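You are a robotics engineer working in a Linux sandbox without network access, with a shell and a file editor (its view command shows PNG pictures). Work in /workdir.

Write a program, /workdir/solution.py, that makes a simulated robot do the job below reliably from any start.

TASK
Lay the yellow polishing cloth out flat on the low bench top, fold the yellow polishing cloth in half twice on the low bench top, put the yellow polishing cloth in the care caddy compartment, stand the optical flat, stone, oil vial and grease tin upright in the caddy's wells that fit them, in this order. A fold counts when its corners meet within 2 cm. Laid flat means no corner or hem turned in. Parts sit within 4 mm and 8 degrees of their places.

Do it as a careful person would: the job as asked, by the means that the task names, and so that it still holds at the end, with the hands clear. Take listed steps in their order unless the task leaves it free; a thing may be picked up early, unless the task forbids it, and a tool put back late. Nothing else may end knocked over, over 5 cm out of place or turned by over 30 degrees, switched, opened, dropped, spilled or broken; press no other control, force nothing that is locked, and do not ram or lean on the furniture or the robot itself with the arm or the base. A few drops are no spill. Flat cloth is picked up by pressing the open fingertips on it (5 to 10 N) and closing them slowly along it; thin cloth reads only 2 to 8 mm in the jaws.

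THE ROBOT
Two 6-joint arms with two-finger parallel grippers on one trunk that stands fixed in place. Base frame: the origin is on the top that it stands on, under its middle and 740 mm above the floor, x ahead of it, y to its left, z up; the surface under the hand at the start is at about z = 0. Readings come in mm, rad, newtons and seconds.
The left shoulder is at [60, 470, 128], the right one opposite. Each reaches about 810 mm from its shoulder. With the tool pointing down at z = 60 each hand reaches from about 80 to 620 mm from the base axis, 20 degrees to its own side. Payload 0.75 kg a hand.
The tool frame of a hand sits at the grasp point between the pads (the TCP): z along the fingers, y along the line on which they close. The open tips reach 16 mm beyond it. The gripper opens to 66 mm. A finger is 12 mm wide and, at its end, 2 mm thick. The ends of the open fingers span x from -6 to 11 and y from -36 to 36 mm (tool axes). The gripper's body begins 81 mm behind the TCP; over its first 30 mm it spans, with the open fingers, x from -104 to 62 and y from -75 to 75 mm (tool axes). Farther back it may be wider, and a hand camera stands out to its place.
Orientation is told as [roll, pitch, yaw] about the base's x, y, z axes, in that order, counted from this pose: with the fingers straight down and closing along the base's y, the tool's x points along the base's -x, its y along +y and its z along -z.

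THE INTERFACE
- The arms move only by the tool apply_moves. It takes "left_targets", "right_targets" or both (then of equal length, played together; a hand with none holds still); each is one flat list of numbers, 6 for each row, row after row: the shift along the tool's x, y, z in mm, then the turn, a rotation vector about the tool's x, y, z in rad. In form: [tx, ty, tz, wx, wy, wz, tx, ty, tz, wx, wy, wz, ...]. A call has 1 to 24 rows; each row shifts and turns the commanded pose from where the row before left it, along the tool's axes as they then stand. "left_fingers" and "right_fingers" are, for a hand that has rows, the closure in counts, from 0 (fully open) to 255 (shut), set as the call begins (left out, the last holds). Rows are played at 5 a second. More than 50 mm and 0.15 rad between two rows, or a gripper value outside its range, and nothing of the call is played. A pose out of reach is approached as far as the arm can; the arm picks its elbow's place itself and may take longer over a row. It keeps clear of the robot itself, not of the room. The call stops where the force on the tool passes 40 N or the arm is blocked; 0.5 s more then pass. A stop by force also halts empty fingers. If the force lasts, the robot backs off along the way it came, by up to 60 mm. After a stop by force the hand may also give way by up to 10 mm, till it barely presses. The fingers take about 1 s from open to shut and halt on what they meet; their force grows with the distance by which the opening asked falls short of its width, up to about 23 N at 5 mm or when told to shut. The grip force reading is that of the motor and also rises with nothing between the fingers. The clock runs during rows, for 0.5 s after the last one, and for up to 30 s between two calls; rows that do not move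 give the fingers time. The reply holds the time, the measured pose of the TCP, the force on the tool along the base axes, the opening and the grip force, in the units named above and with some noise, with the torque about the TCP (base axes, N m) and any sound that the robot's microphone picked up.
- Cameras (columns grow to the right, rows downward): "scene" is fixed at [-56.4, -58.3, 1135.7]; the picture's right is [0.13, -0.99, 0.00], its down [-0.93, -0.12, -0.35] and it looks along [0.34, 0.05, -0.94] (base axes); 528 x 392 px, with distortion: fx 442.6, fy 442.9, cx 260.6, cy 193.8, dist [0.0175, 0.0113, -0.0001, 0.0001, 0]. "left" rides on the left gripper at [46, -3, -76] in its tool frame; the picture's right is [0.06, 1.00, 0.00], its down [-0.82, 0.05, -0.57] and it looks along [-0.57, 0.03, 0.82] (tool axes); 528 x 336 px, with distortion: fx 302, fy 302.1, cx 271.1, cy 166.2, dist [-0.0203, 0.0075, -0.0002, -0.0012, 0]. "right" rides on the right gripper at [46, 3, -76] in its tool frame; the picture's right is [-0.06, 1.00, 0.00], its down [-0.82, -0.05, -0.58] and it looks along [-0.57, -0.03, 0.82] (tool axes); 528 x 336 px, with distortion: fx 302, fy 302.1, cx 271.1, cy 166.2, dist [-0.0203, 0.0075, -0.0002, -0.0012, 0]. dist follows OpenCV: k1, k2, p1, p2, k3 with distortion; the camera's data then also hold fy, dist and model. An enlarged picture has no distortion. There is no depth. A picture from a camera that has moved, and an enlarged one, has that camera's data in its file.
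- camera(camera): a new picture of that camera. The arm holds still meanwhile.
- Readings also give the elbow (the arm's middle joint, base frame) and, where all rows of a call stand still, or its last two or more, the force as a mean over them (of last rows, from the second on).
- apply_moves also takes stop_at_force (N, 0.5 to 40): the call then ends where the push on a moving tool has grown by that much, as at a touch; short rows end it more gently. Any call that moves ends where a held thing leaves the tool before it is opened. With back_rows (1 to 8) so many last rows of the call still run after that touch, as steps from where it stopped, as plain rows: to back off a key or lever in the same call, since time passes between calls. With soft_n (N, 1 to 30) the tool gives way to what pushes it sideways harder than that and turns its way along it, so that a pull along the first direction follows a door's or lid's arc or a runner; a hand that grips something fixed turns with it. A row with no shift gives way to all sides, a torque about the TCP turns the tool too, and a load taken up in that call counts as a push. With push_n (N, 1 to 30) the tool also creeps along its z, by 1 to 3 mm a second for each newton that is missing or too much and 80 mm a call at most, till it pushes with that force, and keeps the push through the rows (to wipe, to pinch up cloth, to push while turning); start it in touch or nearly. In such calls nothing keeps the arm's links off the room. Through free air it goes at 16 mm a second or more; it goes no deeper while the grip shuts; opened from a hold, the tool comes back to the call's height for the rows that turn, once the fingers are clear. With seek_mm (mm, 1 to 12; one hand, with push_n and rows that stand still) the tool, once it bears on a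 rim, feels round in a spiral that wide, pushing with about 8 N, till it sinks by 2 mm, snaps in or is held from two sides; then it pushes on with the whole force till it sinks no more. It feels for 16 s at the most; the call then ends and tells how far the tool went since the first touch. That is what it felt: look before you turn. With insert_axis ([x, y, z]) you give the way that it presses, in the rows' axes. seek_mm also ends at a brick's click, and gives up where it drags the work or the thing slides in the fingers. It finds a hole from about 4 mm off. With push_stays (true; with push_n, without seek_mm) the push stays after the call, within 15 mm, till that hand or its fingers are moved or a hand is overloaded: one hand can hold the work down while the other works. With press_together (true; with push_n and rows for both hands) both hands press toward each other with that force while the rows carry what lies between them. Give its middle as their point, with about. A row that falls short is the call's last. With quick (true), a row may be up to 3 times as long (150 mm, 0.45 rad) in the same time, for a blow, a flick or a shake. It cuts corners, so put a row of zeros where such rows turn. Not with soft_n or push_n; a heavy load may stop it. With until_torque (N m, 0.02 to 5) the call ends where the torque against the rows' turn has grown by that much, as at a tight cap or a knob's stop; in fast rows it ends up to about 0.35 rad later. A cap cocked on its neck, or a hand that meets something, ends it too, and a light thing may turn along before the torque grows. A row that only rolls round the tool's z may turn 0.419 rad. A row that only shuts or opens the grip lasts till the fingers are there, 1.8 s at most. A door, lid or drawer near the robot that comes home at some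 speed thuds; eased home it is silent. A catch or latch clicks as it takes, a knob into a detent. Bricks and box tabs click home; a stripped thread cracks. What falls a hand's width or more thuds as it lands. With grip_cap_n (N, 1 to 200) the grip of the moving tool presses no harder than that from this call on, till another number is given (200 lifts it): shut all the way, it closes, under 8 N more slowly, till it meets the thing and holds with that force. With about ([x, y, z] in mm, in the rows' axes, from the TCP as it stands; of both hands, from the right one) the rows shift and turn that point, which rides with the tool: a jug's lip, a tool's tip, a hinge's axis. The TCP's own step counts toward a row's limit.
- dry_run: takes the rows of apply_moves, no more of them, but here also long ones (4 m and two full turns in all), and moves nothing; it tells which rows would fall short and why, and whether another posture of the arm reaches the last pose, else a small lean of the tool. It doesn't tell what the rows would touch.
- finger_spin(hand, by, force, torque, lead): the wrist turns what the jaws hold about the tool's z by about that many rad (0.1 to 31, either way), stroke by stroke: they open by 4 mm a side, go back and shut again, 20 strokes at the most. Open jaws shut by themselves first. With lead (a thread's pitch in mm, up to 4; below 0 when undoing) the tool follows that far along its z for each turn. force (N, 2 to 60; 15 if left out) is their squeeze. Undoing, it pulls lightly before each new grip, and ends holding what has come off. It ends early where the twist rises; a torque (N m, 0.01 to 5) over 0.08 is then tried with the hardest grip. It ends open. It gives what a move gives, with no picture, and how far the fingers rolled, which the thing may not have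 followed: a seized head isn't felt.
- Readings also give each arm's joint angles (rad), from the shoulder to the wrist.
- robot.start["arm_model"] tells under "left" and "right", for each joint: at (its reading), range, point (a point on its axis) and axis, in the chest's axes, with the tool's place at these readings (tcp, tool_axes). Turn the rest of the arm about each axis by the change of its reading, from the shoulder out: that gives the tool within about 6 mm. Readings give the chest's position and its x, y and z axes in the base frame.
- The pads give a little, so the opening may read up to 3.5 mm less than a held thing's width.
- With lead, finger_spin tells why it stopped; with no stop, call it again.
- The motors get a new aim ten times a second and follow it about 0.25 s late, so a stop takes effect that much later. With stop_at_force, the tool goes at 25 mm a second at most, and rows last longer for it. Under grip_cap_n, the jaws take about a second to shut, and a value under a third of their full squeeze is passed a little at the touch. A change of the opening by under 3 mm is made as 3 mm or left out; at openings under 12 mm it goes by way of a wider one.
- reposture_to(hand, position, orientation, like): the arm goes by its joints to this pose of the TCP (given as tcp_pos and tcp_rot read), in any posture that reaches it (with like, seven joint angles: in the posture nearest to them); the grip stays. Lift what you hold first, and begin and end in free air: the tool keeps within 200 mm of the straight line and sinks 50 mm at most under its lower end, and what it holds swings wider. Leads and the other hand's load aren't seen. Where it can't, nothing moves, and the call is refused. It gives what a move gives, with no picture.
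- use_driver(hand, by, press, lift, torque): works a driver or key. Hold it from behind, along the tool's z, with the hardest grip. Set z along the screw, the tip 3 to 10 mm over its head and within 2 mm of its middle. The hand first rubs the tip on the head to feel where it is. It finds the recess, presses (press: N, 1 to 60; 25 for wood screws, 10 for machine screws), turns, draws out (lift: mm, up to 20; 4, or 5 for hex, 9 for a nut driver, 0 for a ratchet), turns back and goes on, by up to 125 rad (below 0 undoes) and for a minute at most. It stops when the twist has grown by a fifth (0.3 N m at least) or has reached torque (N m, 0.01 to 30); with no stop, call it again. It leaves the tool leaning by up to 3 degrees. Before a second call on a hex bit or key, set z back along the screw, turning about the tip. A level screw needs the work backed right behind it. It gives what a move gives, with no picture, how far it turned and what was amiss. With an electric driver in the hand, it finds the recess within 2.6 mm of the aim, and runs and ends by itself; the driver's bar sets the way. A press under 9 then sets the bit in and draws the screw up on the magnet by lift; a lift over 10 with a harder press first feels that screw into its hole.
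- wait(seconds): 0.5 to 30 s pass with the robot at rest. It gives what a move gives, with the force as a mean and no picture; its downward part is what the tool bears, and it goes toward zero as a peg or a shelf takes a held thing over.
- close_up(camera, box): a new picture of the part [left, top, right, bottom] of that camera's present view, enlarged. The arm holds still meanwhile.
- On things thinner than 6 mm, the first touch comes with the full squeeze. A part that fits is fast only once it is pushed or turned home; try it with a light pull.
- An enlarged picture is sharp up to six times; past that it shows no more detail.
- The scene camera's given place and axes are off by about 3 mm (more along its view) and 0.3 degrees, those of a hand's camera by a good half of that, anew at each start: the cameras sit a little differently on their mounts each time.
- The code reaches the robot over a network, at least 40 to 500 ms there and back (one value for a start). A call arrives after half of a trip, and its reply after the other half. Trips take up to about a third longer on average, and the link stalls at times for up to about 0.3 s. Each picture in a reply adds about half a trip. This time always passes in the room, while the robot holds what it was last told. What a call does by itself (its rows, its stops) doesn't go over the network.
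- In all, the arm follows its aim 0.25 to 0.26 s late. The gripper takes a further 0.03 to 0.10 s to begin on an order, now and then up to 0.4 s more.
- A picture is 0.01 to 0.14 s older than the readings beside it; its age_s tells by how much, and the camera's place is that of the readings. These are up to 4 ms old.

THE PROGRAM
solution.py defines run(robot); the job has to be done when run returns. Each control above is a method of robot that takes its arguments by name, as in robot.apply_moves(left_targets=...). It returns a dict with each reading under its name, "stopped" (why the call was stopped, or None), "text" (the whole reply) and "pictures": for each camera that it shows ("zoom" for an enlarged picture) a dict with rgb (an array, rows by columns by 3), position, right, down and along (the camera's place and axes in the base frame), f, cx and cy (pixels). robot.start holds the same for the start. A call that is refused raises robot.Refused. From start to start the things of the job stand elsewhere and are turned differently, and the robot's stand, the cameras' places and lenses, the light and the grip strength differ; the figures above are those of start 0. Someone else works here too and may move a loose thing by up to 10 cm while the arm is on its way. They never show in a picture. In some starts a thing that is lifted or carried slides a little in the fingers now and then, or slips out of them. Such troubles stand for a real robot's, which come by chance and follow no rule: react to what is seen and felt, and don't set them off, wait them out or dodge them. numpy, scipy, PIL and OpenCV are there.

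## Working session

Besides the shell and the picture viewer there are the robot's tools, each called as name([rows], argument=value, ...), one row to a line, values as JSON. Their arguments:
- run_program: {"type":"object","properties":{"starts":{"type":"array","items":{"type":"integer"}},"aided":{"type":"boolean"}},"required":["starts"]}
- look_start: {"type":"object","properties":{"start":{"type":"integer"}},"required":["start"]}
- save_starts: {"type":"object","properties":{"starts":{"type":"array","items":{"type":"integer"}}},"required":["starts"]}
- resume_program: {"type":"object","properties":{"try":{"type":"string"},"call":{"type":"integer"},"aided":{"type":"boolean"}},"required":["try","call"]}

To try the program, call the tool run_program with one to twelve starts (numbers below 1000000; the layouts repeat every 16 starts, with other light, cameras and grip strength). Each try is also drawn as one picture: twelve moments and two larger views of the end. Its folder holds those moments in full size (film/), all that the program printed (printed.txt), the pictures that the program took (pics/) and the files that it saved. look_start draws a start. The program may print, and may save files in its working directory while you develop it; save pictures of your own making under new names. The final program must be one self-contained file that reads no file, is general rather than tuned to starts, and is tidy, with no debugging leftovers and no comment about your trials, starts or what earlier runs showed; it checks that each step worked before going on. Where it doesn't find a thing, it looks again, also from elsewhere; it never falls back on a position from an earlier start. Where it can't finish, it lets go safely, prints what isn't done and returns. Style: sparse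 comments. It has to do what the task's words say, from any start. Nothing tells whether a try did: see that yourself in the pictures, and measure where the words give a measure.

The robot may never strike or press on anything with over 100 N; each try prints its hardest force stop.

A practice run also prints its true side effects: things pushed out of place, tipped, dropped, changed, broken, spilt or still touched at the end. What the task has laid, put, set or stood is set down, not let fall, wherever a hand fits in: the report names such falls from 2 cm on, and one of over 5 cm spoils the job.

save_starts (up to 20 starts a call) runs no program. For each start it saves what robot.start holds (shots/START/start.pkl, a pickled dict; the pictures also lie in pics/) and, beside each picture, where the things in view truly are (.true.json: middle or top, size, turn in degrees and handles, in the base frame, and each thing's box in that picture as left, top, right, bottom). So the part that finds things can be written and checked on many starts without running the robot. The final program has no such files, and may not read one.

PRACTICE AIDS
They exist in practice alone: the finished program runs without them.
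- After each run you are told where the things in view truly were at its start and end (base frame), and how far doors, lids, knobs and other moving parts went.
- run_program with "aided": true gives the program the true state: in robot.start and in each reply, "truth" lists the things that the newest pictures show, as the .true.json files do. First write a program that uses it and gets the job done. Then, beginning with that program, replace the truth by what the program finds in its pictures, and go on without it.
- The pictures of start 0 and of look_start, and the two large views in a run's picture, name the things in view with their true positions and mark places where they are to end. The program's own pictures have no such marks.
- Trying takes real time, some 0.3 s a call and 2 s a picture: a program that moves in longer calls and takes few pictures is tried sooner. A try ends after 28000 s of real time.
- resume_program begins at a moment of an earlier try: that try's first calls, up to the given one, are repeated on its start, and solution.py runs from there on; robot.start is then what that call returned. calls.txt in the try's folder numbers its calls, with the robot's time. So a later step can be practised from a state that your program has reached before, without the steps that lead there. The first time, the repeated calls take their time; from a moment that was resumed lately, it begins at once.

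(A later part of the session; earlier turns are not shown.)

View /workdir/dev/m1.png

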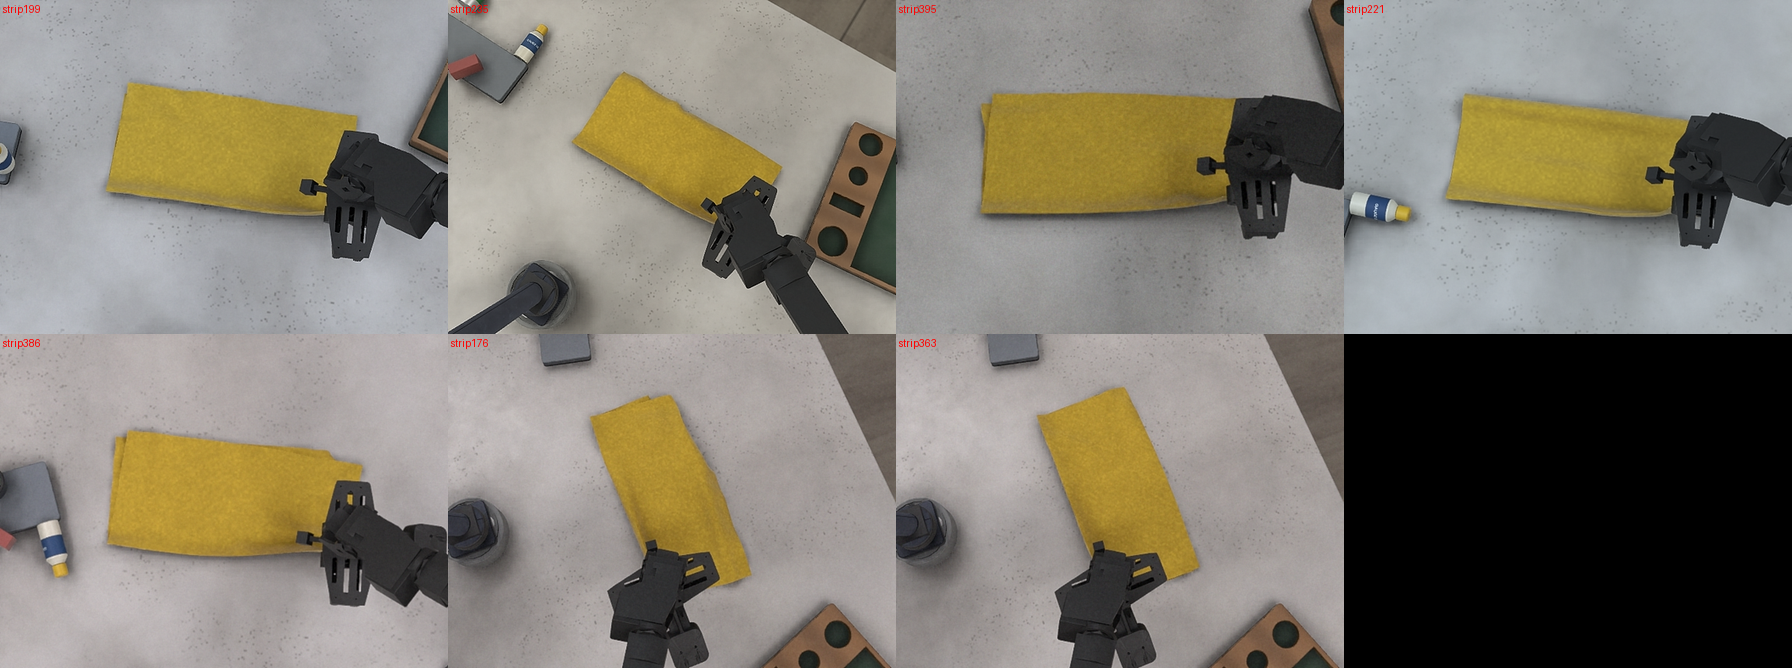

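View /workdir/dev/m.png

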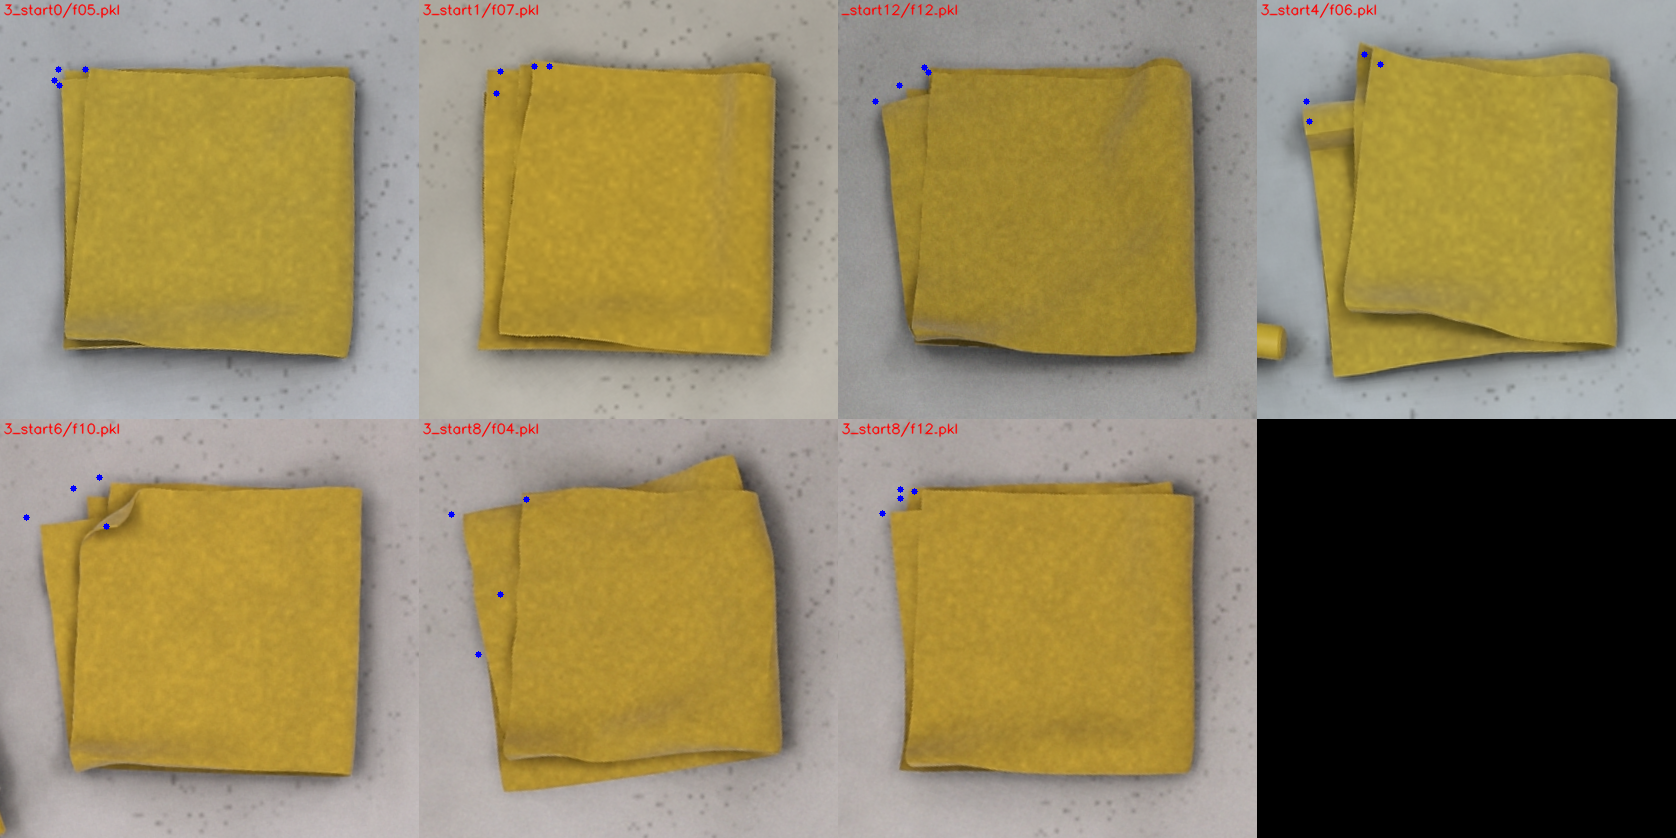

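```bash
cd /workdir; wc -l src/*.py exp/dbg.py; cat src/00_base.py src/10_rig.py
```

```text
   285 src/00_base.py
   300 src/10_rig.py
   280 src/20_see.py
   220 src/25_parts.py
   226 src/30_job.py
   393 src/40_cloth.py
   314 src/50_parts.py
   107 exp/dbg.py
  2125 total
import copy
import itertools
import math

import cv2
import numpy as np
from scipy import ndimage, optimize
from scipy.spatial.transform import Rotation

HANDS = ("left", "right")
UP = np.array([0.0, 0.0, 1.0])
DOWN_AXES = np.diag([-1.0, 1.0, -1.0])
FULL_OPEN = 66.0
FINGER_END = np.array([2.5, 0.0, 16.0])


class Failed(Exception):
    pass


def other(hand):
    return HANDS[1 - HANDS.index(hand)]


# ---------------------------------------------------------------- geometry

def vec(*a):
    return np.array(a, float)


def norm(v):
    return float(np.linalg.norm(v))


def unit(v):
    return np.asarray(v, float) / max(norm(v), 1e-9)


def at(p, z):
    return vec(p[0], p[1], z)


def heading(a):
    return vec(math.cos(a), math.sin(a), 0.0)


def bearing(v):
    return math.atan2(v[1], v[0])


def wrap(a, period=2 * math.pi):
    return (a + period / 2) % period - period / 2


def turn(v):
    return cv2.Rodrigues(np.asarray(v, float))[0]


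def turn_of(R):
    return Rotation.from_matrix(R).as_rotvec()


def pose(p, R):
    T = np.eye(4)
    T[:3, :3], T[:3, 3] = R, p
    return T


def inv(T):
    return pose(-T[:3, :3].T @ T[:3, 3], T[:3, :3].T)


def apply(T, P):
    return np.asarray(P, float) @ T[:3, :3].T + T[:3, 3]


def shifted(T, d):
    return pose(T[:3, 3] + d, T[:3, :3])


def pointing_down(yaw=0.0, lean=(0.0, 0.0)):
    """Tool axes turned by yaw, the fingers then leaning toward the level vector lean (rad)."""
    return turn([lean[1], -lean[0], 0.0]) @ turn([0.0, 0.0, yaw]) @ DOWN_AXES


def between(A, B, s):
    w = turn_of(A[:3, :3].T @ B[:3, :3])
    return pose(A[:3, 3] + s * (B[:3, 3] - A[:3, 3]), A[:3, :3] @ turn(s * w))


# ---------------------------------------------------------------- cameras

class View:
    hidden, floor = None, -np.inf

    def __init__(self, pic):
        self.rgb = np.ascontiguousarray(pic["rgb"])
        self.h, self.w = self.rgb.shape[:2]
        self.K = np.array([[pic["f"], 0, pic["cx"]], [0, pic.get("fy", pic["f"]), pic["cy"]], [0, 0, 1.0]])
        if pic.get("dist") is not None:
            self.rgb = cv2.undistort(self.rgb, self.K, np.asarray(pic["dist"], float))
        u, _, v = np.linalg.svd(np.column_stack([pic["right"], pic["down"], pic["along"]]))
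        self.T = pose(pic["position"], u @ v)

    @property
    def eye(self):
        return self.T[:3, 3]

    def scale(self, P):
        """Pixels to the millimetre at this point."""
        return self.K[0, 0] / max((P - self.eye) @ self.T[:3, 2], 30.0)

    def shows(self, uv):
        inside = ((uv > 3) & (uv < [self.w - 4, self.h - 4])).all(1)
        if self.hidden is not None:
            inside[inside] = ~self.hidden[uv[inside, 1].astype(int), uv[inside, 0].astype(int)]
        return inside

    def project(self, P):
        c = (np.asarray(P, float) - self.eye) @ self.T[:3, :3]
        return (c / np.maximum(c[..., 2:], 1e-3) @ self.K.T)[..., :2]

    def rays(self, uv):
        uv = np.asarray(uv, float)
        return np.concatenate([uv, np.ones(uv.shape[:-1] + (1,))], -1) @ np.linalg.inv(self.K).T @ self.T[:3, :3].T

    def on_level(self, uv, z=0.0):
        d = self.rays(uv)
        return self.eye + d * ((z - self.eye[2]) / np.minimum(d[..., 2:], -1e-3))

    def homography(self, z=0.0):
        R = self.T[:3, :3].T
        return self.K @ np.column_stack([R[:, 0], R[:, 1], R @ (z * UP - self.eye)])


class Grid:
    """A top view: rows run along x, columns along y."""

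    def __init__(self, lo, hi, cell=1.0):
        self.lo, self.cell = np.array(lo[:2], float), cell
        self.shape = tuple(int(n) for n in np.ceil((np.array(hi[:2]) - self.lo) / cell))
        self.A = np.array([[0, cell, self.lo[0]], [cell, 0, self.lo[1]], [0, 0, 1.0]])

    def to_world(self, cr):
        return np.asarray(cr, float)[..., ::-1] * self.cell + self.lo

    def to_cell(self, P):
        return ((np.asarray(P, float)[..., :2] - self.lo) / self.cell)[..., ::-1]

    def points(self):
        return self.to_world(np.stack(np.meshgrid(np.arange(self.shape[1]), np.arange(self.shape[0])), -1))

    def warp(self, view, image, z=0.0):
        return cv2.warpPerspective(image, view.homography(z) @ self.A, self.shape[::-1],
                                   flags=cv2.INTER_LINEAR | cv2.WARP_INVERSE_MAP)

    def sample(self, image, P, outside=0.0):
        cr = self.to_cell(P)
        return ndimage.map_coordinates(image, [cr[..., 1], cr[..., 0]], order=1, cval=outside, output=float)

    def fill(self, polygon, image=None):
        image = np.zeros(self.shape, np.uint8) if image is None else image
        return cv2.fillPoly(image, [np.round(self.to_cell(polygon) * 8).astype(np.int32)], 1, shift=3)


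def disc(radius):
    n = 2 * int(round(radius)) + 1
    return cv2.getStructuringElement(cv2.MORPH_ELLIPSE, (n, n))


class Speckles:
    """The bench top's grain as the scene camera sees it; a hand camera finds its place on it."""

    def __init__(self, views, grid):
        self.grid = grid
        self.map, self.known = np.zeros(grid.shape, np.float32), np.zeros(grid.shape, bool)
        for view in views:
            grain, ok = self.grain(view, grid, view.rgb)
            self.map[ok] = grain[ok]
            self.known |= ok

    @staticmethod
    def grain(view, grid, rgb):
        top = grid.warp(view, rgb).astype(np.float32)
        grey = top.mean(2) + 1
        if not (grey > 5).any():
            return np.zeros(grid.shape, np.float32), np.zeros(grid.shape, bool)
< truncated lines 250-337 >
...  S = J @ self.doubt @ J.T + spread + np.diag([0.5 ** 2] * 3 + [0.002 ** 2] * 3)
        miss = error - J @ self.fit
        if miss @ np.linalg.solve(S, miss) > 60:
            return False
        gain = self.doubt @ J.T @ np.linalg.inv(S)
        self.fit, self.doubt = self.fit + gain @ miss, self.doubt - gain @ J @ self.doubt
        return True

    def uncertainty(self, T):
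        J = self.sensitivity(T)[:3]
        return math.sqrt(np.trace(J @ self.doubt @ J.T))


# ---------------------------------------------------------------- motion and looking

FELL_SHORT = "fell short"


class Rig:
    def __init__(self, robot):
        self.robot = robot
        self.state = dict(robot.start)
        chest = np.array(self.state["chest position"], float)
        self.arm = {h: Arm(robot.start["arm_model"][h], chest) for h in HANDS}
        self.white, self.scene_scale = None, 1.0
        self.scene = self.picture("scene")
        self.speckles = None
        self.mount_error = {h: np.zeros(3) for h in HANDS}

    def call(self, name, **args):
        reply = getattr(self.robot, name)(**args)
        self.state.update({k: v for k, v in reply.items() if k != "pictures"})
        return reply

    def reading(self, hand):
        R = Rotation.from_euler("xyz", self.state[hand + "_tcp_rot"]).as_matrix() @ DOWN_AXES
        return pose(self.state[hand + "_tcp_pos"], R)

    def where(self, hand):
        return self.arm[hand].true(self.reading(hand))

    def width(self, hand):
        return self.state[hand + "_grip_width"]

    def force(self, hand):
        return np.array(self.state[hand + "_wrist_force"], float)

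    def picture(self, camera):
        view = View(self.call("camera", camera=camera)["pictures"][camera])
        view.white = self.white if camera == "scene" and self.white is not None else white_of(view)
        view.T[2, 3] /= self.scene_scale if camera == "scene" else 1.0
        return view

    def close_up(self, box):
        view = View(self.call("close_up", camera="scene", box=[int(round(b)) for b in box])["pictures"]["zoom"])
        view.white = self.scene.white
        view.T[2, 3] /= self.scene_scale
        return view

    def zoom(self, points):
        """A close-up of the scene camera that holds these points."""
        uv = self.scene.project(points)
        size = vec(self.scene.w, self.scene.h)
        half = size / 2 * np.clip((np.ptp(uv, axis=0) / size).max() + 0.01, 1 / 6, 1.0)
        mid = np.clip((uv.min(0) + uv.max(0)) / 2, half, size - half)
        return self.close_up([*(mid - half), *(mid + half)])

    def tiles(self, lo, hi, span=330.0):
        """Close-ups that cover this part of the bench, each about span mm wide."""
        size = vec(self.scene.w, self.scene.h)
        uv = self.scene.project(np.dstack([Grid(lo, np.add(hi, 20), 20).points()] * 2)[..., :3] * [1, 1, 0]).reshape(-1, 2)
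        uv = uv[((uv > 0) & (uv < size)).all(1)]
        mid = at(np.add(lo, hi) / 2, 0)
        box = size * np.clip(span * self.scene.K[0, 0] / norm(mid - self.scene.eye) / size[0], 1 / 6, 1.0)
        counts = np.maximum(1, np.ceil((np.ptp(uv, axis=0) - 0.1 * box) / (0.9 * box))).astype(int)
        slack = np.minimum(np.ptp(uv, axis=0) - box, 0) / 2
        starts = [np.linspace(uv[:, k].min() + slack[k], uv[:, k].max() - box[k] - slack[k], counts[k]) for k in (0, 1)]
        views = []
        for corner in ((u, v) for v in starts[1] for u in starts[0]):
            corner = np.clip(corner, 0, size - box)
            if ((uv > corner + 0.08 * box) & (uv < corner + 0.92 * box)).all(1).any():
                views.append(self.close_up([*corner, *(corner + box)]))
        return views

    def sight_fingers(self, hand):
        """Finds how the hand's camera truly sits, from where it sees the fingers' edges."""
        view = self.picture(hand)
        view.T = inv(self.reading(hand)) @ view.T
        P, D, half = [], [], self.width(hand) / 2 + 0.65
        for s in (-1, 1):
            rim = np.array([[14.1, half + 14.1, -14], [7.8, half + 2.1, 16], [7.8, half, 16],
                            [-2.1, half, 16], [-9.6, half + 1.2, -14]]) * [1, s, 1]
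            for a, b in (rim[0:2], rim[2:4], rim[3:5]):
                marks = np.linspace(0.12, 0.88, 12)
                P += [a + (b - a) * t for t in marks]
                D += [s * unit(b - a)] * len(marks)
        P, D = np.array(P), np.array(D)
        x, share = fit_edges([view], lambda x, _: (P + x, D, np.tile(np.eye(3), (len(P), 1, 1))),
                             [0, 0, 0], [2, 2, 2], (5, 3, 1.5, 1), darker=True)
        if share > 0.7:
            self.mount_error[hand] = x
        return share > 0.7

    def look(self, hand, learn=True):
        """A picture of the hand's camera, placed where it truly is."""
        view = self.picture(hand)
        T, arm = self.reading(hand), self.arm[hand]
        view.mount = shifted(inv(T) @ view.T, -self.mount_error[hand])
        view.T = view.mount
        view.hidden = fingers_in(view, self.width(hand))
        view.T = arm.true(T) @ view.mount
        view.fixed = bool(learn) and self.speckles is not None and self.locate(view, T, arm)
        view.T = arm.true(T) @ view.mount
        return view

    def locate(self, view, T, arm):
        x = arm.sensitivity(T) @ arm.fit
        for reach in (32, 8, 3) if arm.uncertainty(T) > 2.5 else (10, 3):
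            m = self.speckles.matches(view, reach)
            if len(m) >= 12 and reach > 8:
                agree = cv2.estimateAffine2D(m[:, :2].copy(), m[:, 2:].copy(), ransacReprojThreshold=2.0)[1]
                m = m[agree.ravel() > 0]
            if len(m) < 12:
                return False
            uv = view.project(np.c_[m[:, :2], np.zeros(len(m))])

            def misses(x):
                view.T = pose(T[:3, 3] + x[:3], turn(x[3:]) @ T[:3, :3]) @ view.mount
                return np.r_[((view.on_level(uv)[:, :2] - m[:, 2:]) / 0.4).ravel(), x[:3] / 15, x[3:] / 0.1]

            fit = optimize.least_squares(misses, x, loss="soft_l1", x_scale=[1, 1, 1, 0.01, 0.01, 0.01])
            x = fit.x
            misses(x)
        return len(m) >= 25 and arm.learn(T, x, 2 * np.linalg.inv(fit.jac.T @ fit.jac))

    def play(self, paths, fingers=None, **options):
        """Plays equally long lists of poses, one row each; returns why it stopped, if it did."""
        rows = {}
        for hand, path in paths.items():
            last, rows[hand] = self.reading(hand), []
            for T in path:
                if T is not None and self.arm[hand].margin(T) < -0.15:
                    raise Failed("the %s hand cannot reach %s" % (hand, T[:3, 3].round()))
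                T = last if T is None else self.arm[hand].read(T)
                D = inv(last) @ T
                rows[hand].append([*D[:3, 3], *turn_of(D[:3, :3])])
                last = T
        for i in range(0, len(next(iter(rows.values()))), 24):
            args = {h + "_targets": [round(float(x), 5) for r in rows[h][i:i + 24] for x in r] for h in rows}
            for hand, opening in (fingers or {}).items():
                args[hand + "_fingers"] = int(np.clip(round(255 * (1 - opening / FULL_OPEN)), 0, 255))
            stopped = self.call("apply_moves", **args, **options)["stopped"]
            if stopped:
                return stopped
            for hand, path in paths.items():
                T = path[min(i + 23, len(path) - 1)]
                if T is not None and not options and norm(T[:3, 3] - self.where(hand)[:3, 3]) > 35:
                    return FELL_SHORT
        return None

    def follow(self, ways, step=40.0, twist=0.13, fingers=None, **options):
        """Moves through way points (equally many for each hand) at up to step mm a row."""
        last = {h: self.where(h) for h in ways}
        paths = {h: [] for h in ways}
        for goals in zip(*ways.values()):
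            goals = dict(zip(ways, goals))
            gaps = [inv(last[h]) @ goals[h] for h in ways]
            n = max(1, *(math.ceil(max(norm(D[:3, 3]) / step, norm(turn_of(D[:3, :3])) / twist)) for D in gaps))
            for h in ways:
                paths[h] += [between(last[h], goals[h], (i + 1) / n) for i in range(n)]
            last = goals
        return self.play(paths, fingers, **options)

    def lower(self, goals, heights, up=UP, **options):
        """Comes down on the goals in stages, aiming anew each time, as the joints lag."""
        for z in heights:
            stopped = self.follow({h: [shifted(T, z * up)] for h, T in goals.items()}, 13.0, **options)
            if stopped:
                return stopped
        return None

    def grip(self, openings, rows=5, **options):
        return self.play({h: [None] * rows for h in openings}, openings, **options)

    def swing(self, hand, A, B, count=12):
        """Way points from A to B that turn about the shoulder and keep the wrist within its range."""
        arm = self.arm[hand]
        c = at(arm.shoulder, 0)
        spin = lambda angle: pose(c - turn([0, 0, angle]) @ c, turn([0, 0, angle]))
        ends = []
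        for T in (A, B):
            angle = bearing(T[:3, 3] - arm.hand * T[:3, 2] - c)
            roll = arm.side * arm.inverse(T)[0][5]
            ends.append((angle, roll, spin(-angle) @ T @ pose(0, turn([0, 0, -roll]))))
        (a, r, A0), (b, s, B0) = ends
        return [spin(a + (b - a) * t) @ between(A0, B0, t) @ pose(0, turn([0, 0, r + (s - r) * t]))
                for t in np.linspace(0, 1, count + 1)[1:]]

    def within_reach(self, hand, T):
        """The pose, drawn toward the shoulder if it lies too far out, and forward if too near the trunk."""
        arm = self.arm[hand]
        forward = heading(np.sign(arm.shoulder[1]) * (math.pi / 2 - 1.29))
        T = shifted(T, forward * max(0.0, (arm.shoulder + arm.hand * T[:3, 2] - T[:3, 3]) @ forward))
        w = T[:3, 3] - arm.hand * T[:3, 2] - arm.shoulder
        most = (arm.upper + arm.fore) * math.cos(0.19)
        if norm(w) <= most:
            return T
        flat = math.hypot(w[0], w[1])
        return shifted(T, at(w, 0) * (math.sqrt(max(most ** 2 - w[2] ** 2, 1.0)) / flat - 1))

    def eased(self, hand, T):
        """The pose brought within reach, and leaning no more than the wrist allows there."""
        lean = np.cross(T[:3, 2], -UP)
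        options = [self.within_reach(hand, pose(T[:3, 3], turn(s * lean) @ T[:3, :3])) for s in np.linspace(0, 1, 6)]
        return next((B for B in options if self.arm[hand].margin(B) > 0), options[0])

    def route(self, goals, height):
        """Way points up to the height, across, and down to the goals; two hands keep a gap while they turn."""
        ends = [{h: self.where(h) for h in HANDS}, {**{h: self.where(h) for h in HANDS}, **goals}]
        ways = {}
        for hand, B in goals.items():
            high = []
            for end in ends:
                gap = at(end[hand][:3, 3] - end[other(hand)][:3, 3], 0)
                aside = unit(gap) * np.clip((300 - norm(gap)) / 2, 0, 70) * (len(goals) > 1)
                high.append(shifted(end[hand], aside + UP * max(0.0, height - end[hand][2, 3])))
            A = ends[0][hand]
            far = norm((B - A)[:2, 3]) + 300 * norm(turn_of(A[:3, :3].T @ B[:3, :3])) > 15
            way = [shifted(A, UP * (high[0] - A)[2, 3]), high[0]] + self.swing(hand, *high, count=6) if far else [A] * 8
            way.append(shifted(B, UP * (way[-1] - B)[2, 3] * far))
            ways[hand] = [self.eased(hand, T) if far else T for T in way] + [B]
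        return ways

    def detour(self, hand, way):
        """Goes by the joints to the end of a way that the wrist cannot follow."""
        arm = self.arm[hand]
        try:
            self.follow({hand: way[:1]})
        except Failed:
            pass
        T = arm.read(way[-2] if arm.margin(way[-2]) > 0 else way[-1])
        try:
            return self.call("reposture_to", hand=hand, position=T[:3, 3].tolist(), like=np.insert(arm.inverse(T)[0], 2, 0).tolist(),
                             orientation=Rotation.from_matrix(T[:3, :3] @ DOWN_AXES).as_euler("xyz").tolist())["stopped"]
        except self.robot.Refused:
            raise Failed("the %s hand finds no way to its place" % hand) from None

    def travel(self, goals, height=150.0, step=44.0, fingers=None):
        for _ in range(3):
            ways = self.route(goals, height)
            try:
                stopped = (self.follow({h: way[:-2] for h, way in ways.items()}, step, fingers=fingers)
                           or self.follow({h: way[-2:] for h, way in ways.items()}, step))
            except Failed as e:
                log("detour", e)
                stopped = any([self.detour(h, way) for h, way in ways.items()]) or self.follow(
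                    {h: way[-1:] for h, way in ways.items()}, step, fingers=fingers)
            if not stopped and all(norm(B[:3, 3] - self.where(h)[:3, 3]) < 25 for h, B in goals.items()):
                return
            log("travel", stopped, {h: (B[:3, 3], self.where(h)[:3, 3]) for h, B in goals.items()})
            height += 30
        raise Failed("a hand did not get to its place")

    def park(self, *hands):
        goals = {}
        for hand in hands or HANDS:
            arm = self.arm[hand]
            out = -1.05 * arm.side
            goals[hand] = pose(at(arm.shoulder + 290 * heading(out), 250), pointing_down(out))
        goals = {h: T for h, T in goals.items() if norm(T[:3, 3] - self.where(h)[:3, 3]) > 30}
        if goals:
            self.travel(goals, 200.0)


def fingers_in(view, opening):
    """Where the fingers hide the view of a hand's camera, which is placed in the tool's frame."""
    hidden = np.zeros((view.h, view.w), np.uint8)
    for s in (-1, 1):
        finger = [[x + np.sign(x) * 0.24 * d, s * (opening / 2 + t * (2.5 + 0.42 * d)), FINGER_END[2] - d]
                  for d in (0, 68) for x in (-2.5, 8.0) for t in (0, 1)]
        cv2.fillConvexPoly(hidden, cv2.convexHull(view.project(finger).round().astype(np.int32)), 1)
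    return cv2.dilate(hidden, disc(4)) > 0


def tip_pose(tip, R):
    return pose(tip - R @ FINGER_END, R)


def tip_of(T):
    return apply(T, FINGER_END)


def leaning(yaw, lean):
    """Tool axes whose closing line stays level while the fingers lean toward the yaw."""
    return pointing_down(yaw, heading(yaw)[:2] * lean)


def stretch_to(arm, tip, R, most=575.0):
    """The pose with its fingertips at tip, leaning as far as the arm's reach demands."""
    forward = heading(np.sign(arm.shoulder[1]) * (math.pi / 2 - 1.23))
    for _ in range(70):
        T = tip_pose(tip, R)
        w = T[:3, 3] - arm.hand * T[:3, 2] - arm.shoulder
        if w @ forward < 0:
            way = -forward
        elif norm(w) > most or (w[2] > 250 and arm.inverse(T)[0][4] > 2.0):
            way = unit(at(w, 0))
        else:
            break
        R = turn(np.cross(way, UP) * 0.025) @ R
    return T
```

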